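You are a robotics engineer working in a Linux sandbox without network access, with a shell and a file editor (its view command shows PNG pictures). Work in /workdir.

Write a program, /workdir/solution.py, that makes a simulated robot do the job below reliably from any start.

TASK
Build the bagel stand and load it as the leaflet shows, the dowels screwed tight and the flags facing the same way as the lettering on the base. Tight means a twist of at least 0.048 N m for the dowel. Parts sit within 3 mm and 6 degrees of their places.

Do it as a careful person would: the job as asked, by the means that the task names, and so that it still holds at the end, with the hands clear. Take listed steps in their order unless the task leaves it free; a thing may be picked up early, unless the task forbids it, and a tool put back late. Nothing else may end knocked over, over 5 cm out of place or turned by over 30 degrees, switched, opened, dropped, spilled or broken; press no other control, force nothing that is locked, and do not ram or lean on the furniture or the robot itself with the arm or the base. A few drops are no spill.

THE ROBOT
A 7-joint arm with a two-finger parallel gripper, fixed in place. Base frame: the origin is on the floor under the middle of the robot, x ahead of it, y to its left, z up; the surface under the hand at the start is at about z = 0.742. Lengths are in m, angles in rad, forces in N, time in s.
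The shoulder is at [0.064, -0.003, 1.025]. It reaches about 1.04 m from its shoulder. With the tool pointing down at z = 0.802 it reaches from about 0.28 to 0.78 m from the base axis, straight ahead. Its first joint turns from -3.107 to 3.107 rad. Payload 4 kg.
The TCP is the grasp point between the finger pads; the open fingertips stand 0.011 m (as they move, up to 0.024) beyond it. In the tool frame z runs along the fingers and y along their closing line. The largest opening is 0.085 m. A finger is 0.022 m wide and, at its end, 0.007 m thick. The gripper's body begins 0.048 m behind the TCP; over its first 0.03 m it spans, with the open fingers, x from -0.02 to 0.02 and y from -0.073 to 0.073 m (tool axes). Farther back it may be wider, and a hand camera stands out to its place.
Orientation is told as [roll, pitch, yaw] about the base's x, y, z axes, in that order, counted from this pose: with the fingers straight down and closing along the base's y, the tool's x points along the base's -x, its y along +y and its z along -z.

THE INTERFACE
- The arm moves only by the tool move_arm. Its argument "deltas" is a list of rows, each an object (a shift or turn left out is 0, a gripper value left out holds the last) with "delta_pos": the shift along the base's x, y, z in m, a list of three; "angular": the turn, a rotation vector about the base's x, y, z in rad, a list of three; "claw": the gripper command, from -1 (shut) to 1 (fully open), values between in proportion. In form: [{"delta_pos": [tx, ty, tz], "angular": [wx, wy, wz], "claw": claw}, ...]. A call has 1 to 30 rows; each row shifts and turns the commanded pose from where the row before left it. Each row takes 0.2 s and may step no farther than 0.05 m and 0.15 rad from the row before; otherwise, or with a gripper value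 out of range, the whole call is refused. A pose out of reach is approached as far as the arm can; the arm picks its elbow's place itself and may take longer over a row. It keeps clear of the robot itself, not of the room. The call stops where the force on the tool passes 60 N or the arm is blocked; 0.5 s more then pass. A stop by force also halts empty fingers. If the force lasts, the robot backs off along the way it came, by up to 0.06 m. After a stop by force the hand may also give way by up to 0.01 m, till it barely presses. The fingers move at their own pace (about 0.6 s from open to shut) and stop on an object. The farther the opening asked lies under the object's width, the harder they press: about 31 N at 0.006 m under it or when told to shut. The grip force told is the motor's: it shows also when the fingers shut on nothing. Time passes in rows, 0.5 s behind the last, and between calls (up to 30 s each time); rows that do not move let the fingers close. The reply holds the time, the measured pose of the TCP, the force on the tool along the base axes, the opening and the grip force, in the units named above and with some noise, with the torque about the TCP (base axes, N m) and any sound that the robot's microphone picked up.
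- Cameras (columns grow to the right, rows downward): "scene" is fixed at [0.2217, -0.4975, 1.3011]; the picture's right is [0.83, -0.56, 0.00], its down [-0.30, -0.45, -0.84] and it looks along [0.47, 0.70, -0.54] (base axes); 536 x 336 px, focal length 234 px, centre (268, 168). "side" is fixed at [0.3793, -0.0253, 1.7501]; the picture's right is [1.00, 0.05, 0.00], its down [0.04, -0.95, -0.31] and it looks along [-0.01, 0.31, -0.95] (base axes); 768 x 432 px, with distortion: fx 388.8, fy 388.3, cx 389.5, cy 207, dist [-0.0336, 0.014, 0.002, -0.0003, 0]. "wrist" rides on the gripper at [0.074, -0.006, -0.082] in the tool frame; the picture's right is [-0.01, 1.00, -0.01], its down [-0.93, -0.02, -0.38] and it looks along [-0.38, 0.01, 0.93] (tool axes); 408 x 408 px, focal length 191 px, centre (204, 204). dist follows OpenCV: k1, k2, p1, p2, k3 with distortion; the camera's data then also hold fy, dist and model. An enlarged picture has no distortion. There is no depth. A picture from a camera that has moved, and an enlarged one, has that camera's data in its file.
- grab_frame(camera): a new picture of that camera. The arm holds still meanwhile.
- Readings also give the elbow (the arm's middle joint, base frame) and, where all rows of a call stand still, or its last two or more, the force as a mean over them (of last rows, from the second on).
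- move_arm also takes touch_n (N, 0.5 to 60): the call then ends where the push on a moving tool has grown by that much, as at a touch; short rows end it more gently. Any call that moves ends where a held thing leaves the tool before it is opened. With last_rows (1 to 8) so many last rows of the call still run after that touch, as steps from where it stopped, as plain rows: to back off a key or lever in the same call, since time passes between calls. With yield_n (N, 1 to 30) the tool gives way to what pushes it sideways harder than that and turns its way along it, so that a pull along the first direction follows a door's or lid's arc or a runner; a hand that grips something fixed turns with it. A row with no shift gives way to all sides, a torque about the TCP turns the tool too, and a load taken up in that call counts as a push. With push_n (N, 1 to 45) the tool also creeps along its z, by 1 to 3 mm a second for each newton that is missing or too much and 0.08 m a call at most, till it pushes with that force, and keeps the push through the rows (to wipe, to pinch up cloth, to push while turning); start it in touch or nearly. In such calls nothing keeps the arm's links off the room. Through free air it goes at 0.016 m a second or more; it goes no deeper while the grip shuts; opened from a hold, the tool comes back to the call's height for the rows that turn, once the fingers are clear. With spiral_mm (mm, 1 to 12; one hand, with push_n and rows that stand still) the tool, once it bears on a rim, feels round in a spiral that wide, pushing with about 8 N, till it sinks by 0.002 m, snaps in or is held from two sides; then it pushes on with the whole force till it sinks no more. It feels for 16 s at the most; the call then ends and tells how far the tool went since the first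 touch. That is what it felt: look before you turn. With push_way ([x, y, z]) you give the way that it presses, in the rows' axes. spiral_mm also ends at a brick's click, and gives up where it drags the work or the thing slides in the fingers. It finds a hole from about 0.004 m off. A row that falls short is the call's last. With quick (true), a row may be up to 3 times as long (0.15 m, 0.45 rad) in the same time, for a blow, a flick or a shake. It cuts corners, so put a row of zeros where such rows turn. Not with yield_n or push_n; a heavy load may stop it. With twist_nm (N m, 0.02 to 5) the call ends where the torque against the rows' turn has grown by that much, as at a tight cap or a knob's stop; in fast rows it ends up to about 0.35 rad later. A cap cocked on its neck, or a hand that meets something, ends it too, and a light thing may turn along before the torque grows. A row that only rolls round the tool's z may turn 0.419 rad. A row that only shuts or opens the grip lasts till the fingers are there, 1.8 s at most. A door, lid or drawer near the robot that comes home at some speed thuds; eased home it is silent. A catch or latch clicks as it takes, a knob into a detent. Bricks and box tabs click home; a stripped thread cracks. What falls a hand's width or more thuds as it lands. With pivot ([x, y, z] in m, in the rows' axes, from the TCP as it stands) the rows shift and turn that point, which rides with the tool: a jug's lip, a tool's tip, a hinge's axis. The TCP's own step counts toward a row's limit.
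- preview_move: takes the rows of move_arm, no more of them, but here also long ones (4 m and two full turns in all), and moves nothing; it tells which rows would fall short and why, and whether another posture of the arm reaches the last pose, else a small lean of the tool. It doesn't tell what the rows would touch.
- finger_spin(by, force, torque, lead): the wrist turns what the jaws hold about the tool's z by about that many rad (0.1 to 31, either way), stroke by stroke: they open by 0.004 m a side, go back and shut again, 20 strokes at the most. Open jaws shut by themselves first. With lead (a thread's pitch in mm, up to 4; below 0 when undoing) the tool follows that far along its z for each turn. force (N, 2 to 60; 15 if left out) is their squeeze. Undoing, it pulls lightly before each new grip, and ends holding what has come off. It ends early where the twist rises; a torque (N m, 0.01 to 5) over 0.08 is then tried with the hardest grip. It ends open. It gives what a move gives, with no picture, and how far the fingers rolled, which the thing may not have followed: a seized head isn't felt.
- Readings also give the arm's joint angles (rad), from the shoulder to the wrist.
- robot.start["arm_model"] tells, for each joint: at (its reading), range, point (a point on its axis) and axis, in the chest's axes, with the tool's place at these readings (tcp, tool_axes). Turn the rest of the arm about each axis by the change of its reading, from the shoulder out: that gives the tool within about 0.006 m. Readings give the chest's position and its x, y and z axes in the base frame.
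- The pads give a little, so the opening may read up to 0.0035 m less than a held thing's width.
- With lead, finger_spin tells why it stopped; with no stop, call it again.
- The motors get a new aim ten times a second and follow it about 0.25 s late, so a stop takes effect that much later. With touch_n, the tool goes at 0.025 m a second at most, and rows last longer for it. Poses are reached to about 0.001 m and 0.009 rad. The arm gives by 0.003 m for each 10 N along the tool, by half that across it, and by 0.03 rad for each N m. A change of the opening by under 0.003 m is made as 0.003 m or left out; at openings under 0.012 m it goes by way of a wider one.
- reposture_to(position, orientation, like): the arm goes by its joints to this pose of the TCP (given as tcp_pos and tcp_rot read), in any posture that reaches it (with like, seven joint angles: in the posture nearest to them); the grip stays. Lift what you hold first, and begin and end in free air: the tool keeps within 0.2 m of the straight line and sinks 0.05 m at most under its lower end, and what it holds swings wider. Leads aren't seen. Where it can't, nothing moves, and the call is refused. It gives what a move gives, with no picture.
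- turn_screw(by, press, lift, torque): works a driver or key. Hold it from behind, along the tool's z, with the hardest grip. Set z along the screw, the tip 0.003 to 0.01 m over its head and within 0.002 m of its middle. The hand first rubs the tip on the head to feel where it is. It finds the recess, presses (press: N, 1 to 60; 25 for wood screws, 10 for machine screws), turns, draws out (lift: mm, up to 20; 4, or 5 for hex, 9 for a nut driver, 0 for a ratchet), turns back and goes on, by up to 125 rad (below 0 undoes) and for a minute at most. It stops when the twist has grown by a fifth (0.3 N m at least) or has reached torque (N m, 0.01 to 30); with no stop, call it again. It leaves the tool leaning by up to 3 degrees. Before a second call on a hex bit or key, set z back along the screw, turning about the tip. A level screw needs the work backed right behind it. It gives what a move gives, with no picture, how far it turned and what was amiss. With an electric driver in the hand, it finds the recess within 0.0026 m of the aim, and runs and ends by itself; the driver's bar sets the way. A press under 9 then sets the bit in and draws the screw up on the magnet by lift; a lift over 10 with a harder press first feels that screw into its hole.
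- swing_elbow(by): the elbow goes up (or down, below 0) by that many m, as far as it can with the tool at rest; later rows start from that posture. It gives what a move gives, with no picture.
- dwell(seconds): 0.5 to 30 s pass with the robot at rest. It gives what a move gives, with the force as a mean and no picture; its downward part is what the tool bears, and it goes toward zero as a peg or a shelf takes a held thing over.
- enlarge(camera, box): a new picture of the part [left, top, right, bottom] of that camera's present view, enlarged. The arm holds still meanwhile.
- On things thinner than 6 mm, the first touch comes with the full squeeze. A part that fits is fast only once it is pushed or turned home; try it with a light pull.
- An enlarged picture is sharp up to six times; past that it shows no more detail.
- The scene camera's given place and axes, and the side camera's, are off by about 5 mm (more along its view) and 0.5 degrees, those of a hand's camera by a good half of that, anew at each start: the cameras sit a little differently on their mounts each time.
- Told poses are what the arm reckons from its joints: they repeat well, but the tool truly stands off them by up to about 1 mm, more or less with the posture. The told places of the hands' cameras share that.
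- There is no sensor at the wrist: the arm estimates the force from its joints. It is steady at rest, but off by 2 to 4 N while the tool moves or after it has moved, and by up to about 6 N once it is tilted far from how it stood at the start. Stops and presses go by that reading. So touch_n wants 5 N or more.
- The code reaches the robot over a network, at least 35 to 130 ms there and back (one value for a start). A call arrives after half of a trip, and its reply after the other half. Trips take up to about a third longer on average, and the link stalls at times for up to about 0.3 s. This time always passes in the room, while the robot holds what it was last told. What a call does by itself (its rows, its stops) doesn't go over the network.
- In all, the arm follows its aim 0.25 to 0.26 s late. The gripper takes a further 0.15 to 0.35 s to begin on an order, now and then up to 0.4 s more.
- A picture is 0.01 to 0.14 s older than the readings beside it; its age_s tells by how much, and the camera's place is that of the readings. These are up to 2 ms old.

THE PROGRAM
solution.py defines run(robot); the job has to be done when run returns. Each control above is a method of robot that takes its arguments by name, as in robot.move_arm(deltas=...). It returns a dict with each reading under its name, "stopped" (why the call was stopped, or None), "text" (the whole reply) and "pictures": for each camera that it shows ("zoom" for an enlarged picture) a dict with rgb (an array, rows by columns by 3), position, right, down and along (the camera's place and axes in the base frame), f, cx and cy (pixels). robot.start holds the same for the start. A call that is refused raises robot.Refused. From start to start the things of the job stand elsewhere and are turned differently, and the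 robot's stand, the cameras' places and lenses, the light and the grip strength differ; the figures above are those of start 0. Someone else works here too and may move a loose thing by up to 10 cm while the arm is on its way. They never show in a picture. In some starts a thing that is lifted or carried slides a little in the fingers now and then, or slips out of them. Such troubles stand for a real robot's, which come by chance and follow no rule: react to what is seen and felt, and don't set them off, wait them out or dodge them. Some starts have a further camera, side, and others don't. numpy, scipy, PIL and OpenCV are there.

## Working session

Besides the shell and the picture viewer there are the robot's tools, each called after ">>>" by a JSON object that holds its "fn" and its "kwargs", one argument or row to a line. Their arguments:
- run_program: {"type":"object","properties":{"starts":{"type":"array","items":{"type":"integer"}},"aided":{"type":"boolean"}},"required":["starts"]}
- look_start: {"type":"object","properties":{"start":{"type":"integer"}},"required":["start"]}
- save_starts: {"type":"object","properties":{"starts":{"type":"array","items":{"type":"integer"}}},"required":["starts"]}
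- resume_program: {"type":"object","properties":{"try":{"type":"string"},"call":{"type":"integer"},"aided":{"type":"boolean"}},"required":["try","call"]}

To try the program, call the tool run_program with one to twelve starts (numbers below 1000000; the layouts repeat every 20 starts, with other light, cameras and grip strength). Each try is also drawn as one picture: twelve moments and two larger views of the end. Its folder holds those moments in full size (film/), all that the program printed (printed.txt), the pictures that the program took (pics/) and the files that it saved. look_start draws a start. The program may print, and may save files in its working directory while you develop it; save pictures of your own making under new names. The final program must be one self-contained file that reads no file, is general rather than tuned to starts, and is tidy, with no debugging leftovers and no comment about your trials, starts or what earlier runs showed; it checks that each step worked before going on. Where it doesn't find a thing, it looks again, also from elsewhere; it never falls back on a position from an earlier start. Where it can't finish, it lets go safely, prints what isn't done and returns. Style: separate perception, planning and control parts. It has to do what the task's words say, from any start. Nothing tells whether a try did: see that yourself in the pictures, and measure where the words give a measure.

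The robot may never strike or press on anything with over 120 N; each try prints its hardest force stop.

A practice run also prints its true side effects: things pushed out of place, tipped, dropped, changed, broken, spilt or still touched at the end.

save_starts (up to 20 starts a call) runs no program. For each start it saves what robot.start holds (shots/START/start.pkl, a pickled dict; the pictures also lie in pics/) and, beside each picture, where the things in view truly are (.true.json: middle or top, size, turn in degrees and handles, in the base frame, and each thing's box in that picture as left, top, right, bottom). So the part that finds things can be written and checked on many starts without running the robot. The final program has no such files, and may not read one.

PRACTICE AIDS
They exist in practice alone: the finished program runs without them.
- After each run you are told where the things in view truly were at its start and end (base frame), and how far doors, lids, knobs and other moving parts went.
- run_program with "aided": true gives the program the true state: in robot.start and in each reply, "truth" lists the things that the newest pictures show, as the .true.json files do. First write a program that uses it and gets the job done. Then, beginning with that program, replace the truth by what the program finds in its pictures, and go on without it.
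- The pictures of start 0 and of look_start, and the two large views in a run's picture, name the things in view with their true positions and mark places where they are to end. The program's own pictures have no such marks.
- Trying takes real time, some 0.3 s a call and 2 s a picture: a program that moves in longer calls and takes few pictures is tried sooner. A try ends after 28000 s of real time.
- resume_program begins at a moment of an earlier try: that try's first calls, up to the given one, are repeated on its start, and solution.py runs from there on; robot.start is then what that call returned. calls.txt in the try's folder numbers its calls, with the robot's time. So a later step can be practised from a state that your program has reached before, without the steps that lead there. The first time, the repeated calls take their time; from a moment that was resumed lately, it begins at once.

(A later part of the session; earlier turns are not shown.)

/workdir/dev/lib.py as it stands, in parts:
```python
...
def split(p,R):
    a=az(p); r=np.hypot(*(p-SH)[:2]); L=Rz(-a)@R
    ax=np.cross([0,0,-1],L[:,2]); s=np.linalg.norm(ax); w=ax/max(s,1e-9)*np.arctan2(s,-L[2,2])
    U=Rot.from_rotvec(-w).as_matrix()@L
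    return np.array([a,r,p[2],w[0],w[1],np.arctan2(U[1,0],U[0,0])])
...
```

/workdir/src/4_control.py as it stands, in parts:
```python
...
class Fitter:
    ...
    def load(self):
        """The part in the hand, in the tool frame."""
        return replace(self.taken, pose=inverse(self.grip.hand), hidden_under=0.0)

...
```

```bash
cd /workdir && sed -n 380,720p src/4_control.py
```

```text
        """Pairs of one of these steps and a part for it, each freshly looked at in its turn."""
        scene = self.scene
        needed = {part: step for step in reversed(steps) for part in alike(step, scene.loose)}
        for known, step in sorted(needed.items(), key=lambda pair: self.planner.rank(pair[0])):
            self.revisit(known)
            for part in alike(step, scene.loose):
                if norm(part.middle - known.middle) < (0.06 if part.stray else 0.02):
                    scene.work_area.append(part.position[:2])
                    yield step, part

    def inspect(self, step):
        """The step's part as two views show it on the stand, or None if it isn't there."""
        seat, post = self.scene.seat(step), self.scene.post(step.post)
        with self.scene.assuming(seat):
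            views = self.pilot.look_around(np.vstack([seat.points, post.position]), 0.02, 0.6)
        seen = fit_seated(seat, post, views)
        return seen if seen.match > FAIR_MATCH else None


class Fitter:
    """Takes parts in the hand and fits them to the stand."""

    def __init__(self, pilot):
        self.pilot, self.scene, self.reach = pilot, pilot.scene, pilot.reach
        self.arm, self.camera, self.planner = pilot.arm, pilot.camera, pilot.planner
        self.taken = None  # the part in the hand, where it was before
        self.grip = None

    @property
    def load(self):
        """The part in the hand, in the tool frame."""
        return replace(self.taken, pose=inverse(self.grip.hand), hidden_under=0.0)

    @property
    def held(self):
        return self.load.at(self.arm.pose @ self.load.pose)

    def holds(self):
        return (abs(self.arm.opening - self.grip.width) < 0.0025 + 0.12 * self.grip.width
                and (self.taken.kind == "bagel" or self.arm.squeeze > LEAST_FIRM_GRIP))

    def squeeze_softly(self, width):
        """Close on soft food a little farther each time, till the grip just carries it.

        The jaws take no small steps, and they drive hard where they stall a millimetre short of
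        their order. So each try starts from a wider opening and aims barely under the last.
        """
        opening = 0.99 * width
        while opening > 0.88 * width:
            self.arm.set_opening(opening)
            squeeze = self.arm.mean_squeeze(SOFT_GRIP)
            if squeeze > SOFT_GRIP:
                return
            opening -= 0.0002 if squeeze > SOFT_GRIP / 2 else 0.0004
            self.arm.set_opening(opening + 0.005)
        raise Setback("the fingers find nothing between them")

    def grasp(self, part, grip):
        """Look once more from just over the part, then close the fingers on it."""
        arm = self.arm
        arm.set_opening(grip.opening)
        self.pilot.go(backed_off(grip.hand_at(part)))
        self.scene.forget(part)
        self.scene.last_handled = part.middle
        close = self.camera.close_up(part.points, 0.012).without(self.scene.posts)
        part = fit(part, [close], slack(0.002, 0.0003, yaw=0.05))
        if part.match < 0.5:
            raise Setback("the part is no longer where it was")
        hand = grip.hand_at(part)
        arm.slide(backed_off(hand, 0.8))
        arm.slide(hand, 0.004, touch_n=7)
        if not arm.is_at(hand, 0.003, 0.03):
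            self.reach.failed.append(hand)
            raise Setback("the fingers met something on their way down")
        if part.kind == "bagel":
            self.squeeze_softly(grip.width)
        else:
            arm.set_opening(max(grip.width - 0.005, grip.width / 3))
        self.taken, self.grip = part, grip

    def take(self, part, grip):
        self.grasp(part, grip)
        if not (self.holds() and self.arm.rise(APPROACH, 0.01) and self.holds()):
            raise Setback("the part isn't in the hand")

    def let_go(self):
        self.scene.last_handled = self.held.middle
        self.arm.set_opening(max(np.ptp(self.load.points[:, 1]) + 0.008, 0.026))
        self.taken = self.grip = None

    def set_down(self, placed):
        """Leave the held part in a pose on the table, and draw the fingers back from it."""
        arm, hand = self.arm, placed.pose @ self.grip.hand
        self.pilot.go(shifted(hand, APPROACH * UP), self.load)
        arm.slide(shifted(hand, 0.0005 * UP), 0.004, touch_n=7)
        self.let_go()
        self.scene.loose.append(placed)
        arm.slide(shifted(arm.pose, -APPROACH * hand[:3, 2]), 0.01)

    def put_back(self):
        """Set down what the hand holds where it came from, and lift the hand clear."""
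        if self.taken and self.measure_load():
            self.set_down(self.taken)
        if self.taken:
            self.let_go()
        if self.arm.pose[2, 3] < self.scene.table + TRAVEL_HEIGHT + APPROACH:
            self.arm.rise(APPROACH)

    def drag(self, part, hand, shift):
        """Bear lightly on a part with the shut fingers, and slide it over the table."""
        arm = self.arm
        arm.set_opening(0.001)
        self.pilot.go(backed_off(hand))
        arm.slide(backed_off(hand, 0.3), 0.005, touch_n=6)
        if not arm.slide(shifted(hand, -0.018 * UP), 0.0015, touch_n=6):
            arm.slide(shifted(arm.pose, shift), 0.004, push_n=7, push_way=[0, 0, -1])
        arm.rise(APPROACH)
        self.scene.forget(part)
        self.scene.loose.append(replace(part, pose=shifted(part.pose, 0.8 * shift), stray=True))

    def rearrange(self, part):
        """Bring a part into the open and as upright as it gets. Tells whether there was a way."""
        if plan := self.planner.clearing(part):
            self.take(*plan)
            _, placed = self.planner.resting_place(self.taken, self.grip)
            self.set_down(replace(placed, stray=True, hidden_under=0.0) if placed else self.taken)
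        elif part.kind != "bagel" and part.stray and (plan := self.planner.drag(part)):
            self.drag(part, *plan)
        return bool(plan)

    def measure_load(self, view=None):
        """Correct the held part's pose in the hand from a view. Tells whether it is there."""
        held = self.held
        seen = fit_held(held, view or self.camera.close_up(held.points, 0.014), self.arm.pose)
        if seen.match > 0.4:
            self.grip = replace(self.grip, hand=inverse(seen.pose) @ self.arm.pose)
        return self.holds() and (seen.match > 0.4 or held.kind != "bagel")

    def sight_entry(self, step, view):
        """Where the view shows the hole or the post's top that the step's part goes to."""
        entry = self.scene.entry(step)
        if step.kind == "dowel":
            pixel = find_insert(view, entry, 0.008)
            return None if pixel is None else view.on_level(pixel, entry[2])
        top = replace(self.scene.post(step.post), hidden_under=entry[2] - 0.025)
        seen = fit(top, [view.without([self.held])], slack(0.002))
        return seen.position if seen.match > 0.45 else None

    def line_up(self, step):
        """Bring the held part near its place, and measure both in one view. Gives the delivery."""
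        entry = self.scene.entry(step)
        for _ in range(3):
            planned = self.grip
            _, delivery = self.planner.delivery(step, planned, self.arm.posture)
            if delivery is None:
                raise Setback("the part can't be brought to its place as it is held")
            seated = delivery.seated
            self.pilot.go(delivery.waiting, self.load)
            view = self.camera.close_up(np.vstack([self.held.points, entry]), 0.014)
            if not self.measure_load(view):
                raise Setback("the part has left the hand")
            seen = self.sight_entry(step, view)
            if seen is not None and is_near(planned.hand, self.grip.hand, 0.004, 0.06):
                return replace(delivery, seated=seated.at(shifted(seated.pose, seen - entry)))
        raise Setback("the stand isn't where it was")

    def poise(self, pose):
        """Hold the part at this pose, however it has slid in the fingers."""
        for _ in range(3):
            aimed = self.grip.hand
            if not (self.arm.slide(pose @ aimed) and self.measure_load()):
                raise Setback("the part has left the hand")
            self.arm.settle(pose @ self.grip.hand)
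            if is_near(aimed, self.grip.hand, 0.0015, 0.02):
                return

    def thread_on(self, step, delivery, offset):
        """Lower the part through its entry, aiming off by an offset. Tells whether it went."""
        arm, seated = self.arm, shifted(delivery.seated.pose, offset)
        depth = self.scene.entry(step)[2] - delivery.seated.points[:, 2].min()
        aim, enough = ENTRY_DEPTHS[step.kind]
        self.poise(shifted(seated, (depth + 0.013) * UP))
        home = seated @ self.grip.hand
        arm.slide(shifted(home, (depth - aim) * UP), 0.0015, touch_n=6)
        sunk = home[2, 3] + depth - arm.pose[2, 3]
        entered = sunk > enough
        if sunk < 0:  # it touched early, so it has slid down in the fingers
            self.grip = replace(self.grip, hand=shifted(self.grip.hand, -sunk * UP))
        if entered and delivery.seated.is_ring:
            low = shifted(home, (delivery.drop + 0.0015) * UP)
            if arm.slide(low, 0.005, touch_n=9):
                arm.settle(low)
        if entered:
            self.let_go()
        arm.rise(max(home[2, 3] + depth + 0.02 - arm.pose[2, 3], APPROACH * entered))
        return entered

    def put(self, step):
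        """Line the held part up by sight and lower it into place; feel round if it sticks."""
        for ahead, sideways in FEELING_AIMS:
            delivery, across = self.line_up(step), self.arm.pose[:3, 1]
            if self.thread_on(step, delivery, ahead * np.cross(UP, across) + sideways * across):
                return
        raise Setback("the part doesn't go on")

    def tighten(self, step):
        """Grasp the dowel that stands in its hole from straight above, and screw it tight."""
        arm, post = self.arm, self.scene.post(step.post)
        loose = post.at(shifted(post.pose, THREAD_TRAVEL * UP))
        hand = pose_of(loose.position - 0.01 * UP, hand_axes(self.reach.azimuth(post.position)))
        arm.set_opening(0.036)
        with self.scene.assuming(loose):
            self.pilot.go(shifted(hand, APPROACH * UP))
        arm.settle(shifted(hand, APPROACH * UP))
        view = self.camera.close_up(loose.points, 0.015)
        if fit(loose, [view], slack(0.003, 0.002, 0.03)).match < 0.4:
            raise Setback("the dowel doesn't stand in its hole")
        if not arm.slide(hand, 0.005, touch_n=7):
            raise Setback("the fingers met something on their way down")
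        tight = any(arm.screw_in() and arm.screw_in() for _ in range(5))
        arm.set_opening(0.03)
        arm.rise(APPROACH)
        if not tight:
            raise Setback("the dowel doesn't come tight")

    def straighten(self, step, part):
        """Grasp a part that is on the stand but not in its seat, and move it there."""
        if plan := self.planner.grasp(part, step):
            correction = turned_like(self.scene.seat(step), part).pose @ inverse(part.pose)
            self.grasp(*plan)
            hand = shifted(correction @ self.taken.pose @ self.grip.hand, 0.001 * UP)
            if self.arm.slide(hand, 0.003, touch_n=7):
                self.arm.settle(hand)
            self.let_go()
            self.arm.rise(APPROACH)


class Job:
    """Finds the kit, then takes the leaflet's steps one by one and checks each."""

    def __init__(self, robot):
        self.robot, self.pilot = robot, Pilot(robot)
        self.scene = self.pilot.scene
        self.scout, self.fitter = Scout(self.pilot), Fitter(self.pilot)
        self.under_way = None  # the step whose part was taken last, till it is found in place

    def persist(self, action):
        """Try something till it works, with the hand freed after each setback."""
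        for attempt in range(ATTEMPTS):
            try:
                if attempt:
                    self.fitter.put_back()
                return action(attempt)
            except (Setback, self.robot.Refused) as setback:
                reason = str(setback)
        raise Setback(reason)

    def prepare(self, _attempt):
        self.scout.measure_base()
        self.scout.read_leaflet()
        self.scout.find_front()

    def fetch(self, steps):
        """Take a part for one of the steps, and tell which. An awkward one is rearranged first."""
        for _ in range(ATTEMPTS):
            awkward = []
            for step, part in self.scout.parts_for(steps):
                if plan := self.pilot.planner.grasp(part, step):
                    self.fitter.take(*plan)
                    return step
                if not part.stray:
                    awkward.append(part)
                elif self.fitter.rearrange(part):
                    break
            else:
                if not any(map(self.fitter.rearrange, awkward)):
                    break
        raise Setback("no part for the next step is found within the hand's reach")

    def adjust(self, step):
        """Look at a step's part on the stand, and set it right where it is off. Gives the part."""
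        part = self.scout.inspect(step)
        for notable in NOTABLE_MISFITS:
            if part and step.kind != "dowel" and self.scene.misfit(step, part) > notable:
                self.fitter.straighten(step, part)
                part = self.scout.inspect(step)
        return part

    def readjust(self):
        """Set right those parts on the stand that a falling part may have struck."""
        for step in self.scene.exposed_steps:
            self.scene.done.remove(step)
            try:
                self.adjust(step)
            finally:
                self.scene.done.append(step)

    def finish(self, step):
        """Tighten the step's part if it is a dowel, and see that it is in its place."""
        if step.kind == "dowel":
            self.fitter.tighten(step)
        part = self.adjust(step)
        if part is None or self.scene.misfit(step, part) > MOST_MISFIT:
            raise Setback(f"the {step} isn't in its place")
        self.scene.done.append(step)
        self.under_way = None

    def advance(self, attempt):
        """Get one more step done. After a setback, first see how things stand."""
        if attempt:
            shift = SURVEY_SHIFTS[(attempt - 1) % len(SURVEY_SHIFTS)]
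            self.scout.survey(self.scout.overview(shift))
            if not (self.under_way and self.scout.inspect(self.under_way)):
                self.under_way = None
                self.scout.round_up()
                if self.scene.strays:
                    self.readjust()
        if not self.under_way:
            self.under_way = self.fetch(self.scene.open_stages[0])
            self.fitter.put(self.under_way)
        self.finish(self.under_way)

    def run(self):
        try:
            self.persist(self.prepare)
            while self.scene.open_stages:
                self.persist(self.advance)
            print("The stand is built and loaded.")
        except Setback as setback:
            left = ", ".join(str(step) for stage in self.scene.open_stages for step in stage)
            print(f"Stopped because {setback}. Not done: {left or 'the whole stand'}.")
        with suppress(Setback, self.robot.Refused):
            self.fitter.put_back()
            self.pilot.hover(self.scout.ahead)


def run(robot):
    Job(robot).run()
```

```bash
cd /workdir && sed -n 420,743p src/3_planning.py
```

```text
    count = int(np.ceil(max(norm(shift) / step, norm(twist) / turn_step, 1)))
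    return [pose_of(start[:3, 3] + t * shift, turn(t * twist) @ start[:3, :3])
            for t in np.arange(1, count + 1) / count]


def postures_between(start, goal, step):
    """Postures from just after the start to the goal. The last joint takes longer steps."""
    count = int(np.ceil(max(*np.abs(goal - start) / step / [1, 1, 1, 1, 1, 1, 4], 1)))
    return np.linspace(start, goal, count + 1)[1:]


def lattice(box, spacing=0.008):
    """Points all over the surface of a sheared box that is given by its eight corners."""
    cube = box.reshape(2, 2, 2, 3)
    counts = [int(norm(np.diff(cube, axis=k), axis=-1).max() / spacing) + 2 for k in range(3)]
    shares = corners(*[np.linspace(0, 1, count) for count in counts])
    shares = shares[np.any(shares % 1 == 0, axis=1)]
    weights = [np.column_stack([1 - share, share]) for share in shares.T]
    return np.einsum("na,nb,nc,abcd->nd", *weights, cube)


def room_round(points, solids):
    return np.min([solid.distance(points) for solid in solids], axis=0)


def distance_outside(area, points):
    """How far points lie outside the convex hull of an area's points, as seen from above."""
    borders = ConvexHull(area).equations
    return (points[:, :2] @ borders[:, :2].T + borders[:, 2]).max(axis=1)


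class Planner:
    """Weighs poses and paths of the hand against the arm's reach and the things around."""

    def __init__(self, scene, reach, mount):
        self.scene, self.reach, self.mount = scene, reach, mount
        camera = apply(mount, corners((-0.016, 0.016), (-0.016, 0.016), (-0.034, 0.002)))
        boxes = [PALM, camera, corners((-0.055, -0.032), (-0.018, 0.018), (-0.12, -0.079)),
                 corners((0.035, 0.07), (-0.006, 0.006), (-0.13, -0.108)),
                 corners((0.035, 0.08), (-0.047, 0.047), (-0.17, -0.14))]
        shell = np.vstack([*map(lattice, boxes), lathe((0.028, -0.1), (0.0375, -0.103))])
        wrist = np.outer(np.linspace(-0.135, -reach.hand_length, 10), UP)
        self._body = np.vstack([np.column_stack([shell, np.full(len(shell), 0.004)]),
                                np.column_stack([wrist, np.linspace(0.044, 0.062, 10)])])
        self._hands = {}

    def _hand(self, opening):
        """The hand as balls: rows of x, y, z and radius."""
        key = round(opening, 3)
        if key not in self._hands:
            fingers = np.vstack([lattice(piece) for piece in finger_pieces(key)])
            margin = np.interp(finger_reach(key) - fingers[:, 2], [0.02, 0.05], [0, 0.003])
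            self._hands[key] = np.vstack([np.column_stack([fingers, margin]), self._body])
        return self._hands[key]

    def gaps(self, pose, opening, solids, load=None):
        """The distance from the arm, the hand and its load to each solid, up to 0.05 m."""
        balls = self._hand(opening)
        wrist, elbow = self.reach.wrist_and_elbow(pose)
        carried = np.empty((0, 3)) if load is None else load.points[::3]
        points = np.vstack([apply(pose, balls[:, :3]), np.linspace(wrist, elbow, 8),
                            apply(pose, carried)])
        radii = np.concatenate([balls[:, 3], np.full(8, 0.06), np.zeros(len(carried))])
        gaps = np.full(len(solids), 0.05)
        for k, solid in enumerate(solids):
            near = norm(points - solid.pose[:3, 3], axis=1) - radii < norm(solid.half) + 0.05
            if near.any():
                gaps[k] = min(0.05, np.min(solid.distance(points[near]) - radii[near]))
        return gaps

    def tightness(self, pose, opening, solids, approach=(0,)):
        """Grows as the hand comes near things or strays from the work area; infinite at a touch."""
        gaps = np.min([self.gaps(backed_off(pose, share), opening, solids) for share in approach],
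                      axis=0)
        if gaps.min() < LEAST_GAP:
            return np.inf
        points = apply(pose, self._hand(opening)[::4, :3])
        outside = distance_outside(self.scene.work_area + [self.reach.shoulder[:2]], points)
        strayed = np.max(outside - 0.04 - 0.3 * (points[:, 2] - self.scene.table), initial=0)
        return 0.25 * np.sum(np.maximum(EASY_GAP / gaps - 1, 0)) + (strayed / 0.03) ** 2

    @staticmethod
    def cheapest(options, further_cost, enough=0.0):
        """The least total cost and its choice, from (cost, choice) pairs and a dearer second cost.

        The search ends where no other choice can be better by more than enough.
        """
        best = np.inf, None
        for cost, choice in sorted(options, key=lambda option: option[0]):
            if cost + enough >= best[0]:
                break
            best = min(best, (cost + further_cost(choice), choice), key=lambda option: option[0])
        return best

    def rank(self, part):
        """Strays come first, then sure and near parts; that frees the way to far ones."""
        distance = norm(part.position - self.reach.shoulder)
        return not part.stray, -min(part.match, SURE_MATCH), distance

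    def delivery(self, step, grip, posture=None):
        """The cost and the best way of bringing a part that is held like this to its seat."""
        seat, solids, options = self.scene.seat(step), self.scene.solids(), []
        entry, drop_cost = self.scene.entry(step), DROP_COSTS.get(step.kind, 0)
        for seated in look_alikes(seat):
            hand = seated.pose @ grip.hand
            waiting = stand_off(seated, hand, entry) @ grip.hand
            cost = self.reach.most_strain(hand, waiting)
            if posture is not None:
                cost += DETOUR_COST * self.reach.detour(posture, waiting)
            options += [(cost + drop * drop_cost, Delivery(seated, waiting, drop))
                        for drop in (np.arange(0, 0.1, 0.006) if seat.is_ring else [0])]

        def tightness(option):
            hand = shifted(option.seated.pose, option.drop * UP) @ grip.hand
            return self.tightness(hand, grip.width + 0.01, solids)

        return self.cheapest(options, tightness)

    def best_grip(self, part, grips, onward_cost, leeway=0.0):
        """The part, turned to suit the best of the grips, and that grip; None if none will do."""
        table, *others = self.scene.solids(but=part)
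        solids, options = [table] + [solid.shrunk(leeway) for solid in others], []
        for turned, grip in itertools.product(look_alikes(part), grips):
            hand = grip.hand_at(turned)
            if hand[2, 2] < -0.5 and abs(hand[2, 1]) < 0.6:
                strain = self.reach.most_strain(hand, backed_off(hand))
                options.append((grip.penalty + strain + 3 * abs(hand[2, 1]), (turned, grip)))

        def further_cost(option):
            turned, grip = option
            if grip.skew and room_round(grip.aligned(turned).body, others).min() < 0:
                return np.inf
            cost = self.tightness(grip.hand_at(turned), grip.opening, solids, (0, 0.5, 1))
            return cost + onward_cost(turned, grip) if cost < np.inf else cost

        return self.cheapest(options, further_cost)[1]

    def grasp(self, part, step):
        """The best way to take a part so that it can be fitted in a step."""
        delivery_with = cache(lambda grip: self.delivery(step, grip))

        def onward_cost(turned, grip):
            cost, delivery = delivery_with(grip)
            if delivery:
                posture = self.reach.posture(grip.hand_at(turned))
                cost += DETOUR_COST * self.reach.detour(posture, delivery.waiting)
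            return cost

        return self.best_grip(part, grips_for(part), onward_cost)

    def regrasp(self, part, leeway=0.0):
        """The best way to take a part so that it can be set down where it is easier to get at."""
        cost_with = cache(lambda grip: self.resting_place(part, grip)[0])
        grips = [*grips_for(part), *(fallen_grips(part) if tilt_of(part.pose) > 0.3 else ())]
        return self.best_grip(part, grips, lambda _, grip: cost_with(grip), leeway)

    def clearing(self, part):
        """A regrasp of the part, or of a neighbour that hems it in, or else a very tight one."""
        neighbours = [other for other in self.scene.loose if other is not part
                      and not other.hidden_under
                      and room_round(part.body, other.solids).min() < 0.02]
        plans = (self.regrasp(thing) for thing in [part, *neighbours])
        return next(filter(None, plans), None) or self.regrasp(part, leeway=0.003)

    def free_spots(self, solids, count):
        """Points of the table, within the work area and easy reach, that are far from things."""
        ahead = self.reach.azimuth(self.scene.base.position)
        spots = np.array([self.reach.spot(ahead + offset, radius, self.scene.table)
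                          for offset in np.linspace(-0.9, 0.9, 37)
                          for radius in np.arange(0.4, 0.7, 0.02)])
        room = np.minimum(room_round(spots, solids),
                          0.03 - distance_outside(self.scene.work_area, spots))
        for _ in range(count):
            best = spots[np.argmax(room)]
            room[norm(spots - best, axis=1) < 0.045] = -1
            yield best

    def resting_place(self, part, grip):
        """The cost and the best way of setting down a part that is held like this.

        It is left so that it settles upright, or else lying where a leaning hand can right it.
        """
        table, *others = self.scene.solids(but=part)
        fallen, opening, options = FALLEN_TILT[part.kind], grip.width + 0.014, []
        spots = list(self.free_spots(others, 30 if part.kind == "dowel" else 12))

        def laid(spot, heading, lean):
            return part.resting(spot, hand_axes(heading, lean) @ grip.hand[:3, :3].T)

        for tilt, way in itertools.product([*SETTLING_TILTS[part.kind], fallen], (1, -1)):
            lean = wrap(grip.lean + way * tilt)
            trial = laid(spots[0], 0, lean).pose @ grip.hand
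            if abs(lean) > 1 or self.gaps(trial, grip.width, [table])[0] < 0.0005:
                continue
            for spot, roll in itertools.product(spots, np.linspace(-2.8, 2.8, 15)):
                heading = self.reach.azimuth(spot) + roll
                placed = laid(spot, heading, lean)
                hands = [placed.pose @ grip.hand]
                if tilt == fallen:
                    hands.append(righting_hand(placed, heading + np.pi * (way < 0), grip.width))
                strain = sum(self.reach.most_strain(hand, backed_off(hand)) for hand in hands)
                options.append((6 * tilt + strain, (placed, hands)))

        def tightness(option):
            placed, hands = option
            room = room_round(placed.body, others).min()
            return np.inf if room < 0.005 else 0.02 / room + sum(
                self.tightness(hand, opening, others, (0, 1)) for hand in hands)

        cost, best = self.cheapest(options, tightness, enough=0.5)
        return cost, best and best[0]

    def drag(self, part):
        """The shut hand's pose on top of a part, and a shift that draws it nearer or into the open.

        A dowel is drawn lengthwise, as it would roll from under the fingers.
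        """
        solids, options = self.scene.solids(but=part), []
        body, radius = part.body, part.shape.solids[0].half[0]
        spots = part.spine[dict(dowel=[3, 7, 11], flag=[1, 3, 5]).get(part.kind, [6])]
        spots[:, 2] = np.minimum(spots[:, 2] + radius, body[:, 2].max())
        ways = bearing(part.pose[:3, 2]) + 2 * half_turn(2 if part.kind == "dowel" else 16)

        def openness(spine):
            distances = norm((spine - self.reach.shoulder)[:, :2], axis=1)
            return np.mean(np.minimum(room_round(spine, solids[1:]), radius + 0.04)
                           - 0.5 * np.maximum(distances, 0.68))

        for way, length in itertools.product(ways, (0.03, 0.06, 0.1)):
            shift = length * toward(way)
            rooms = room_round(np.linspace(body, body + shift, 10), solids[1:]).min(axis=1)
            gain = openness(part.spine + shift) - openness(part.spine)
            if rooms.min() < min(rooms[0], 0) - 0.003 or gain < 0.002:
                continue
            for spot, (roll, lean) in itertools.product(spots, DRAGGING_STANCES):
                axes = hand_axes(self.reach.azimuth(spot) + roll, lean)
                hand = shifted(pinch(axes, 0, 0, 0, -PAD_HALF_WIDTH * np.sign(lean)), spot)
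                strain = self.reach.most_strain(hand, shifted(hand, shift))
                options.append((strain + 4 * lean + 10 * length - 200 * gain, (hand, shift)))

        def tightness(option):
            hand, shift = option
            return max(self.tightness(shifted(hand, share * shift), 0, solids, (0, 1))
                       for share in (0, 0.5, 1))

        return self.cheapest(options, tightness, enough=1)[1]

    def raised(self, pose, z):
        """The pose lifted to a height, and drawn in or out as far as the arm needs for that."""
        lifted = shifted(pose, max(z - pose[2, 3], 0) * UP)
        outward = toward(self.reach.azimuth(pose[:3, 3]))
        shifts = sorted(np.arange(-0.25, 0.1, 0.01), key=abs)
        options = (shifted(lifted, shift * outward) for shift in shifts)
        return next((option for option in options if self.reach.strain(option) < np.inf), lifted)

    def routes(self, start, posture, goal, z):
        """Ways to the goal at a height: directly, and with the hand hanging upright halfway."""
        reach = self.reach
        lifted, over = self.raised(start, z), self.raised(goal, z)
        first = posture if is_near(start, lifted, 0.003, 1) else reach.posture(lifted, posture)
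        middle = (lifted + over)[:3, 3] / 2
        for final in reach.usable_postures(goal):
            last = reach.posture(over, final)
            halfway = pose_of(middle, hand_axes(reach.azimuth(middle) + (first + last)[6] / 2))
            yield Route(lifted, [first, last], over)
            yield Route(lifted, [first, reach.posture(self.raised(halfway, z)), last], over)

    def route(self, start, posture, goal, opening, load=None):
        """The lowest way to the goal that keeps clear of things, and neither dips nor strays."""
        solids = self.scene.solids()
        ends = [self.gaps(pose, opening, solids, load) for pose in (start, goal)]
        wanted = np.minimum(np.minimum(*ends) - 0.002, TRAVEL_GAP)
        lowest = self.scene.table + np.clip(min(start[2, 3], goal[2, 3]) - self.scene.table,
                                            TRAVEL_HEIGHT, 0.22)

        def shortfall(route):
            swung = [self.reach.tool_pose(posture) for leg in itertools.pairwise(route.postures)
                     for posture in postures_between(*leg, 0.06)]
            places = np.array([route.lifted, *swung])[:, :3, 3]
            radii = norm((places - self.reach.shoulder)[:, :2], axis=1)
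            astray = max(0, radii.max() - radii[[0, -1]].max() - 0.03,
                         lowest - 0.02 - places[:, 2].min(),
                         places[:, 2].max() - places[[0, -1], 2].max() - 0.06)
            poses = (line_between(start, route.lifted, 0.02, 1) + swung
                     + line_between(route.over, goal, 0.02, 1))
            gaps = np.min([self.gaps(pose, opening, solids, load) for pose in poses], axis=0)
            return 20 * astray + 200 * np.max(wanted - gaps, initial=0)

        return self.cheapest([(rise + 0.04 * route.length, route)
                              for rise in np.arange(0, 0.25, 0.03)
                              for route in self.routes(start, posture, goal, lowest + rise)],
                             shortfall)[1]

    def camera_at(self, eye, heading, pitch):
        """The tool's pose that has the camera at eye, looking down and by pitch toward heading."""
        axes = hand_axes(heading, pitch + np.arcsin(-self.mount[0, 2]))
        return pose_of(eye - axes @ self.mount[:3, 3], axes)

    def viewpoint(self, target, slant, start, opening, distance=0.3, side_cost=lambda side: 0):
        """An easy pose, near the start, from which the camera sees some points past the fingers.

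        It looks at about that slant from upright; side_cost weighs the bearings to look from.
        """
        solids, middle, options = self.scene.solids(), target.mean(axis=0), []
        fingers = apply(inverse(self.mount), np.vstack(finger_pieces(opening)))
        lowest_clear = np.min(fingers[:, 1] / fingers[:, 2]) - 0.04
        for side, tilt in itertools.product(2 * half_turn(16), (slant, 0.6 * slant)):
            eye = middle + distance * (np.sin(tilt) * toward(side) + np.cos(tilt) * UP)
            sight = np.linspace(target, eye, 30)
            hidden = sum(np.mean((solid.distance(sight) < 0).any(axis=0))
                         for solid in solids if solid.distance(middle) > 0.003)
            cost = side_cost(side) + 4 * hidden + 3 * (slant - tilt)
            for roll, pitch in itertools.product(np.linspace(-1.8, 1.8, 7), (-0.4, -0.1, 0.2, 0.5)):
                pose = self.camera_at(eye, self.reach.azimuth(eye) + roll, pitch)
                seen = (target - eye) @ pose[:3, :3] @ self.mount[:3, :3]
                x, y, z = seen.mean(axis=0)
                if abs(x) < 0.5 * z and -0.6 * z < y < 0.05 * z:
                    change = pose - start
                    way = 2 * norm(change[:3, 3]) + 0.3 * norm(change[:3, :3])
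                    covered = np.mean(seen[:, 1] > lowest_clear * seen[:, 2])
                    options.append((cost + way + 8 * covered + self.reach.strain(pose), pose))
        return self.cheapest(options, lambda pose: np.sum(
            0.05 / np.maximum(self.gaps(pose, opening, solids), 1e-9) - 1)
            + self.tightness(pose, opening, solids))[1]
```

```bash
cd /workdir && cat dev/harness.py; cat dev/t49.py; cat runs/062_start1015/log.txt | cut -c1-420; ls runs/062_start1015 runs/062_start1015/film
```

```text
# ---- dev harness
import pickle, time, inspect, sys, traceback, zlib, base64
LOG=[]; EXTRA={}; FITS=[]; NOTES=[]; CALLS=[0]; JOB=[]; OUT=open('log.txt','w'); STATES={}
np.set_printoptions(precision=4,suppress=True,linewidth=200)
def log(*a): print('[%d]'%CALLS[0],*a,file=OUT,flush=True)
def note(*a): log('NOTE',*a); NOTES.append('[%d] '%CALLS[0]+' '.join(map(str,a)))
METHODS={n:c for c in (Pilot,Scout,Fitter,Job) for n,f in c.__dict__.items() if inspect.isfunction(f) and n[0]!='_'}
def where(n=3):
    f=sys._getframe(2); o=[]
    while f:
        nm=f.f_code.co_name
        if nm in METHODS and nm not in('look_at','look_around','advance','persist','run','prepare','go','hover'): o.append(nm)
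        f=f.f_back
    return '<'.join(o[:n])
class Spy:
    def __init__(s,r): s.r=r; s.start=r.start; s.Refused=r.Refused; s.truth=r.start.get('truth')
    def __getattr__(s,n):
        def call(**k):
            try: o=getattr(s.r,n)(**k)
            except s.Refused as e: (log if n=='reposture_to' else note)('REFUSED',n,str(e)[:30]); raise
            CALLS[0]+=1; s.truth=o.get('truth')
            if 'tcp_pos' in o:
                short=[x for x in o if 'reach' in x]; snd=[(x,o[x]) for x in o if 'sound' in x or 'heard' in x]
                log(n,where(1),len(k.get('deltas',[])),{a:b for a,b in k.items() if a!='deltas'} or '','t%.0f'%o['clock'],np.array(o['tcp_pos']),'F',np.round(o['force'],1),'op %.4f %.1fN'%(o['opening'],o['finger_force']),'q',np.round(o['joint angles'],1),o['stopped'] or '',short or '',snd or '',o.get('fingers rolled',''))
                if short or snd or (o['stopped'] and n!='finger_spin' and where(1)!='thread_on'): note(where(1),(o['stopped'] or '')[:40],short and 'SHORT' or '',snd or '')
            return o
        return call
_enl=Camera._enlarge
def _enlarge(self,*a):
    v=_enl(self,*a); v.index=len(LOG)
    LOG.append(dict(v.picture,tag=where(1).replace('overview','survey'),H=self.arm.pose,opening=self.arm.opening,me=self.mount_error,cast=v.cast,truth=self.robot.truth,call=CALLS[0]))
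    log('pic',v.index,where(1)); return v
Camera._enlarge=_enlarge
_fit=fit
def fit(g,views,spread):
    t=_fit(g,views,spread); w=where(1)
    if w not in('find_parts','find_stray'):
        FITS.append(dict(tag=w,kind=g.kind,colour=g.colour,guess=g.pose,pose=t.pose,match=t.match,hid=g.hidden_under,views=[v.index for v in views],spread=spread,call=CALLS[0]))
        log('fit',w,g.kind,g.colour,'m %.2f'%t.match,'d',((t.position-g.position)*1e3).round(1),'rot',np.degrees(turn_vector(t.pose[:3,:3]@g.pose[:3,:3].T)).round(1),t.position)
    return t
def traced(name):
    f=getattr(METHODS[name],name)
    def g(self,*a,**k):
        try: r=f(self,*a,**k)
        except Setback as e:
            if not hasattr(e,'seen'): e.seen=1; note('SETBACK',name,e)
            raise
        if name=='grasp': log('CHOSE',a[0].kind,a[0].colour,a[0].position,'m %.2f tilt %.2f'%(a[0].match,tilt_of(a[0].pose)),'lean %.2f w %.3f op %.3f skew %.1f'%(a[1].lean,a[1].width,a[1].opening,a[1].skew))
        if name=='examine': log('STRAYS',[(t.colour,'%.2f'%t.match,t.middle.round(3).tolist(),round(np.degrees(tilt_of(t.pose)))) for t in self.scene.strays])
        if name=='rearrange': note('REARRANGE',a[0].kind,r)
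        if name=='straighten': note('STRAIGHTEN',a[0].kind,'%.2f'%self.scene.misfit(*a))
        if name=='inspect' and r: log('MISFIT',a[0],'%.2f'%self.scene.misfit(a[0],r))
        if name=='survey': log('LOOSE',[(t.colour,round(t.match,2)) for t in self.scene.loose])
        if name=='squeeze_softly': log('SOFT %.4f %.1f'%(self.arm.opening,self.arm.squeeze))
        if name=='sight_entry': log('entry',None if r is None else ((r-self.scene.entry(a[0]))*1e3).round(1))
        if name in('prepare','advance'):
            sc=self.scene; STATES[CALLS[0]]=dict(pose=sc.base.pose,scale=sc.scale,me=self.pilot.camera.mount_error,cast=self.pilot.camera.cast,stages=[[tuple(vars(s).values()) for s in st] for st in sc.stages],done=[tuple(vars(s).values()) for s in sc.done],
                loose=[(t.kind,t.colour,t.pose,t.match,t.hidden_under) for t in sc.loose],fix=[tuple(vars(s).values()) for s in sc.boards[0].solids],cups=[tuple(vars(s).values()) for s in sc.cups],area=list(sc.work_area)); log('STATE saved',len(sc.done))
        return r
    setattr(METHODS[name],name,g)
for _n in METHODS: traced(_n)
_init=Job.__init__
def __init(self,r): _init(self,r); JOB.append(self)
Job.__init__=__init
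def restore(j,blob):
    d=pickle.loads(zlib.decompress(base64.b64decode(blob))); sc=j.scene; sc.set_base(d['pose'],d['scale']); j.pilot.camera.mount_error=d['me']; j.pilot.camera.cast=d['cast']; j.scout.ahead=j.pilot.reach.azimuth(sc.base.position)
    sc.stages=[[Step(*s) for s in st] for st in d['stages']]; sc.done=[Step(*s) for s in d['done']]; sc.loose=[Thing(k,c,sc.shapes[k],p,m,h) for k,c,p,m,h in d['loose']]
    b=Solid(*d['fix'][-2]); sc.boards=[Thing('board','white',board_shape(*2*b.half[:2]),b.pose@pose_of([0,0,0.002]))]; sc.cups=[Solid(*s) for s in d['cups']]; sc.work_area=d['area']
run2=run
def run(robot):
    t0=time.process_time()
    try: run2(Spy(robot))
    except Exception: note('CRASH',traceback.format_exc()[-500:])
    finally:
        j=JOB[-1]
        if j.scene.base: EXTRA.update(pose=j.scene.base.pose,scale=j.scene.scale,table=j.scene.table,seats=[(str(s),s.kind,s.colour,j.scene.seat(s).pose) for st in j.scene.stages for s in st])
        EXTRA.update(me=j.pilot.camera.mount_error,mount=j.pilot.camera.mount,start={k:v for k,v in robot.start.items() if k!='pictures'},fits=FITS,states=STATES,notes=NOTES)
        pickle.dump(LOG,open('d.pkl','wb')); pickle.dump(EXTRA,open('x.pkl','wb'))
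        print('done',len(j.scene.done) if j.scene else None,'cpu %.0f'%(time.process_time()-t0),'; '.join(NOTES)[-500:])
import sys,os; sys.path.insert(0,'/workdir/dev')
from data import *
exec(open('/workdir/dev/t34.py').read().split('\nif __name__')[0].split('from data import *')[1].split('return sc')[0]+'return sc')
L,x,s=load('053_start68'); E=[l for l in L if l['tag']=='examine']; g=[]; seen=[]
for i in range(0,len(E),3):
    V=[view(l) for l in E[i:i+3]]; st=max(k for k in x['states'] if k<E[i]['call']); sc=scene_of(x,x['states'][st])
    A=sum(np.eye(3)-np.outer(d,d) for d in [v.rays([204,204]) for v in V]); c=np.linalg.solve(A,sum((np.eye(3)-np.outer(d,d))@v.eye for v in V for d in [v.rays([204,204])]))
    if any(np.linalg.norm(c-q)<0.01 for q in seen): continue
    seen.append(c)
    t=S.find_tumbled(V,S.Thing('bagel','golden',sc.shapes['bagel'],np.eye(4)),sc.base,sc.fixed,c,0.055)
    print(E[i]['call'],c.round(3),t.middle.round(3),sc.has_room_for(t),'%.2f'%t.match)
    if t.match>0.5: g+=[crop(v,[t],170,'%d %.2f'%(E[i]['call'],t.match),1.8) for v in V]
sheet(g,9)
[2] reposture_to search_base 0 {'position': [0.052796067941890956, 0.48928423845603836, 1.0983186247739078], 'orientation': [-4.5311645658130395e-05, 0.25140041294803583, -1.561350135623595], 'like': [1.582834648451254, 0.2399230579080751, 0.0, 1.443705340395587, 0.0007545112929081539, 1.2066094391984414, -0.0030143222860471975]} t2 [0.0492 0.3957 1.0753] F [ 0.3  1.7 -0.7] op 0.0853 0.0N q [ 1.6  0.2  0.   1.6 -0.  
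[2] NOTE search_base the arm was blocked (arm near the robot'  
[2] NOTE SETBACK go the arm stopped on its way (the arm was blocked (arm near the robot's body); the commanded pose is now the measured one)
[3] reposture_to search_base 0 {'position': [0.052796067941890956, 0.48928423845603836, 1.0983186247739078], 'orientation': [-4.5311645658130395e-05, 0.25140041294803583, -1.561350135623595], 'like': [1.582834648451254, 0.2399230579080751, 0.0, 1.443705340395587, 0.0007545112929081539, 1.2066094391984414, -0.0030143222860471975]} t4 [0.0497 0.404  1.077 ] F [0.6 1.7 0.9] op 0.0853 0.1N q [ 1.6  0.2  0.   1.6 -0.   1.
[3] NOTE search_base the arm was blocked (arm near the robot'  
[3] NOTE SETBACK go the arm stopped on its way (the arm was blocked (arm near the robot's body); the commanded pose is now the measured one)
[4] reposture_to search_base 0 {'position': [0.052796067941890956, 0.48928423845603836, 1.0983186247739078], 'orientation': [-4.5311645658130395e-05, 0.25140041294803583, -1.561350135623595], 'like': [1.582834648451254, 0.2399230579080751, 0.0, 1.443705340395587, 0.0007545112929081539, 1.2066094391984414, -0.0030143222860471975]} t6 [0.0493 0.4077 1.0775] F [ 1.3  1.7 -0.6] op 0.0853 0.0N q [ 1.6  0.2  0.   1.6 -0.  
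[4] NOTE search_base the arm was blocked (arm near the robot'  
[4] NOTE SETBACK go the arm stopped on its way (the arm was blocked (arm near the robot's body); the commanded pose is now the measured one)
[5] reposture_to search_base 0 {'position': [0.052796067941890956, 0.48928423845603836, 1.0983186247739078], 'orientation': [-4.5311645658130395e-05, 0.25140041294803583, -1.561350135623595], 'like': [1.582834648451254, 0.2399230579080751, 0.0, 1.443705340395587, 0.0007545112929081539, 1.2066094391984414, -0.0030143222860471975]} t7 [0.05   0.409  1.0782] F [-0.8  0.9 -1.7] op 0.0853 0.0N q [ 1.6  0.2  0.   1.6 -0.  
[5] NOTE search_base the arm was blocked (arm near the robot'  
[5] NOTE SETBACK go the arm stopped on its way (the arm was blocked (arm near the robot's body); the commanded pose is now the measured one)
[6] reposture_to search_base 0 {'position': [0.052796067941890956, 0.48928423845603836, 1.0983186247739078], 'orientation': [-4.5311645658130395e-05, 0.25140041294803583, -1.561350135623595], 'like': [1.582834648451254, 0.2399230579080751, 0.0, 1.443705340395587, 0.0007545112929081539, 1.2066094391984414, -0.0030143222860471975]} t8 [0.0493 0.413  1.0775] F [ 2.6  0.5 -0.1] op 0.0853 0.1N q [ 1.6  0.2  0.   1.6 -0.  
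[6] NOTE search_base the arm was blocked (arm near the robot'  
[6] NOTE SETBACK go the arm stopped on its way (the arm was blocked (arm near the robot's body); the commanded pose is now the measured one)
[7] reposture_to search_base 0 {'position': [0.052796067941890956, 0.48928423845603836, 1.0983186247739078], 'orientation': [-4.5311645658130395e-05, 0.25140041294803583, -1.561350135623595], 'like': [1.582834648451254, 0.2399230579080751, 0.0, 1.443705340395587, 0.0007545112929081539, 1.2066094391984414, -0.0030143222860471975]} t10 [0.05   0.4188 1.0796] F [ 0.9  1.5 -0.2] op 0.0853 0.0N q [ 1.6  0.2  0.   1.5 -0. 
[7] NOTE search_base the arm was blocked (arm near the robot'  
[7] NOTE SETBACK go the arm stopped on its way (the arm was blocked (arm near the robot's body); the commanded pose is now the measured one)
[7] NOTE SETBACK persist the arm stopped on its way (the arm was blocked (arm near the robot's body); the commanded pose is now the measured one)
[8] reposture_to  0 {'position': [0.052796067941890956, 0.48928423845603836, 1.0983186247739078], 'orientation': [-4.5311645658130395e-05, 0.25140041294803583, -1.561350135623595], 'like': [1.582834648451254, 0.2399230579080751, 0.0, 1.443705340395587, 0.0007545112929081539, 1.2066094391984414, -0.0030143222860471975]} t13 [0.0533 0.4895 1.0981] F [-1.2  0.6 -0.1] op 0.0853 0.2N q [ 1.6  0.2 -0.   1.4  0.   1.2 -0. ]
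runs/062_start1015:
calls.txt
d.pkl
film
film.png
log.txt
pics
printed.txt
solution.py
x.pkl

runs/062_start1015/film:
00_0s.png
01_0s.png
02_6s.png
03_6s.png
04_6s.png
05_6s.png
06_13s.png
07_13s.png
08_13s.png
09_13s.png
10_13s.png
11_13s.png
```

```bash
cd /workdir && cat > dev/t50.py <<'E'
import pickle,glob,numpy as np,os
np.set_printoptions(precision=2,suppress=True,linewidth=200)
R=[]
for f in glob.glob('shots/*/start.pkl'):
    s=int(f.split('/')[1]); d=pickle.load(open(f,'rb'))
    q=np.array(d['joint angles']); p=np.array(d['tcp_pos'])
    R.append((np.arctan2(p[1],p[0]-0.064),s,np.array(d['pictures']['scene']['position']),np.array(d['pictures']['side']['position']) if 'side' in d['pictures'] else None,p,q,np.array(d['chest position'])))
R.sort(key=lambda r:-r[0])
for r in R[:22]+R[-8:]: print('%.2f'%r[0],r[1],r[1]%20,'scene',r[2],'tcp',r[4],'q',r[5],r[6])
P=np.array([r[2] for r in R]); near=[(r[1],r[2]) for r in R if np.hypot(r[2][0]-0.064,r[2][1])<0.4]
print(len(near),len(R))
for n in near[:25]: print(n)
E
python3 dev/t50.py; grep -l "robot's body" runs/*/log.txt; grep -h "robot's body" runs/*/log.txt | grep -v NOTE | grep -v search_base | sed 's/{.*}//' | cut -c1-220 | head -20
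```

```text
1.96 1096 16 scene [0.22 0.65 1.46] tcp [-0.08  0.37  1.06] q [ 1.31  0.31 -0.85  1.57  0.24  1.37  0.95] [ 0.   -0.    1.02]
1.95 1062 2 scene [0.05 0.5  1.47] tcp [-0.11  0.45  1.01] q [ 1.64  0.48 -0.48  1.4   0.22  1.32  1.01] [-0.    0.    1.02]
1.90 1114 14 scene [0.4  0.65 1.31] tcp [-0.08  0.42  1.  ] q [ 1.58  0.4  -0.45  1.54  0.18  1.24  1.09] [-0.    0.    1.02]
1.84 22 2 scene [0.05 0.65 1.47] tcp [-0.04  0.37  1.09] q [ 1.29  0.24 -0.7   1.49  0.16  1.46  1.15] [0.   0.   1.02]
1.81 27 7 scene [0.4  0.65 1.46] tcp [-0.03  0.38  1.09] q [ 1.56  0.19 -0.29  1.51  0.05  1.45  1.29] [0.   0.   1.02]
1.80 1036 16 scene [0.4  0.65 1.3 ] tcp [-0.04  0.46  1.02] q [ 1.65  0.42 -0.22  1.43  0.09  1.3   1.27] [ 0.   -0.    1.02]
1.77 1026 6 scene [ 0.4  -0.5   1.46] tcp [-0.03  0.46  1.01] q [ 1.66  0.41 -0.15  1.45  0.06  1.29  1.33] [-0.    0.    1.02]
1.77 26 6 scene [0.4  0.5  1.46] tcp [-0.02  0.44  1.04] q [ 1.62  0.36 -0.19  1.45  0.07  1.33  1.32] [0.   0.   1.02]
1.75 1058 18 scene [ 0.4  -0.5   1.45] tcp [-0.    0.38  1.06] q [ 1.69  0.18 -0.05  1.62  0.01  1.33  1.4 ] [-0.   -0.    1.02]
1.72 2 2 scene [0.22 0.5  1.47] tcp [0.01 0.38 1.1 ] q [ 1.69  0.16 -0.01  1.52  0.    1.46  1.44] [-0.   -0.    1.02]
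1.71 1014 14 scene [0.4  0.5  1.47] tcp [0.   0.46 1.05] q [ 1.67  0.38 -0.04  1.36  0.02  1.4   1.43] [-0.    0.    1.02]
1.68 1057 17 scene [ 0.4  -0.65  1.47] tcp [0.02 0.38 1.09] q [ 1.66  0.15 -0.02  1.53  0.    1.45  1.47] [0.   0.   1.02]
1.65 1063 3 scene [ 0.4  -0.65  1.3 ] tcp [0.03 0.46 1.06] q [ 1.65  0.36  0.02  1.36 -0.01  1.42  1.51] [-0.   -0.    1.02]
1.64 47 7 scene [0.4  0.5  1.46] tcp [0.03 0.44 1.03] q [ 1.61  0.34 -0.02  1.49  0.01  1.31  1.51] [-0.    0.    1.02]
1.63 1059 19 scene [ 0.4  -0.65  1.45] tcp [0.04 0.46 1.02] q [ 1.6   0.38 -0.03  1.47  0.01  1.29  1.51] [-0.   -0.    1.02]
1.63 7 7 scene [ 0.4  -0.5   1.46] tcp [0.04 0.46 1.04] q [ 1.6   0.37 -0.03  1.42  0.01  1.35  1.51] [-0.   -0.    1.02]
1.61 1015 15 scene [0.05 0.5  1.45] tcp [0.05 0.37 1.07] q [ 1.59  0.15 -0.    1.61  0.    1.38  1.54] [-0.   -0.    1.02]
1.61 60 0 scene [0.05 0.5  1.3 ] tcp [0.05 0.37 1.09] q [ 1.58  0.14 -0.02  1.54  0.    1.45  1.54] [-0.   -0.    1.02]
1.61 1007 7 scene [0.4  0.5  1.46] tcp [0.05 0.46 1.04] q [ 1.57  0.37 -0.03  1.42  0.01  1.35  1.54] [ 0.   -0.    1.02]
1.60 12 12 scene [0.05 0.65 1.31] tcp [0.05 0.46 1.02] q [ 1.57  0.38 -0.02  1.47  0.01  1.29  1.55] [ 0.   -0.    1.02]
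1.60 31 11 scene [0.22 0.65 1.46] tcp [0.05 0.46 1.02] q [ 1.56  0.38 -0.04  1.48  0.02  1.28  1.54] [-0.   -0.    1.02]
1.59 1045 5 scene [ 0.4  -0.5   1.47] tcp [0.06 0.46 1.01] q [ 1.56  0.39 -0.02  1.5   0.01  1.25  1.56] [-0.    0.    1.02]
-0.02 1071 11 scene [0.05 0.5  1.3 ] tcp [ 0.46 -0.01  1.06] q [ 2.2  -0.77  1.39  1.58  0.76  1.69  2.38] [ 0.   -0.    1.02]
-0.03 1013 13 scene [ 0.22 -0.65  1.31] tcp [ 0.54 -0.01  1.01] q [-0.56  0.61 -0.95  1.37  0.49  1.4   2.76] [-0.    0.    1.02]
-0.08 1025 5 scene [0.22 0.5  1.47] tcp [ 0.54 -0.04  1.01] q [ 0.38  0.51  0.76  1.42 -0.35  1.35 -2.75] [ 0.   -0.    1.02]
-0.08 1052 12 scene [0.05 0.65 1.31] tcp [ 0.54 -0.04  1.  ] q [ 0.39  0.52  0.78  1.44 -0.37  1.32 -2.73] [-0.    0.    1.02]
-0.10 1032 12 scene [0.4  0.65 1.46] tcp [ 0.44 -0.04  1.07] q [ 2.06 -0.7   1.42  1.62  0.69  1.63  2.5 ] [-0.   -0.    1.02]
-0.21 1109 9 scene [0.05 0.5  1.47] tcp [ 0.48 -0.09  1.01] q [ 0.34  0.37  0.78  1.62 -0.27  1.26 -2.65] [ 0.   -0.    1.02]
-0.40 1029 9 scene [0.22 0.65 1.31] tcp [ 0.43 -0.16  1.07] q [-0.08  0.23  0.41  1.54 -0.09  1.39 -2.64] [0.   0.   1.02]
-0.45 29 9 scene [0.05 0.65 1.47] tcp [ 0.5  -0.21  1.05] q [-0.05  0.48  0.67  1.3  -0.29  1.45 -2.45] [0.   0.   1.02]
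0 168
runs/046_start56/log.txt
runs/062_start1015/log.txt
[218] move_arm inspect 18  t776 [0.159  0.6212 0.9694] F [ 2.3  0.5 -3.2] op 0.0600 0.1N q [ 1.7  0.5  0.1  2.  -0.9 -0.5  0.3] stopped in row 9: the arm was blocked (arm near the robot's body); the commanded pose is now
```

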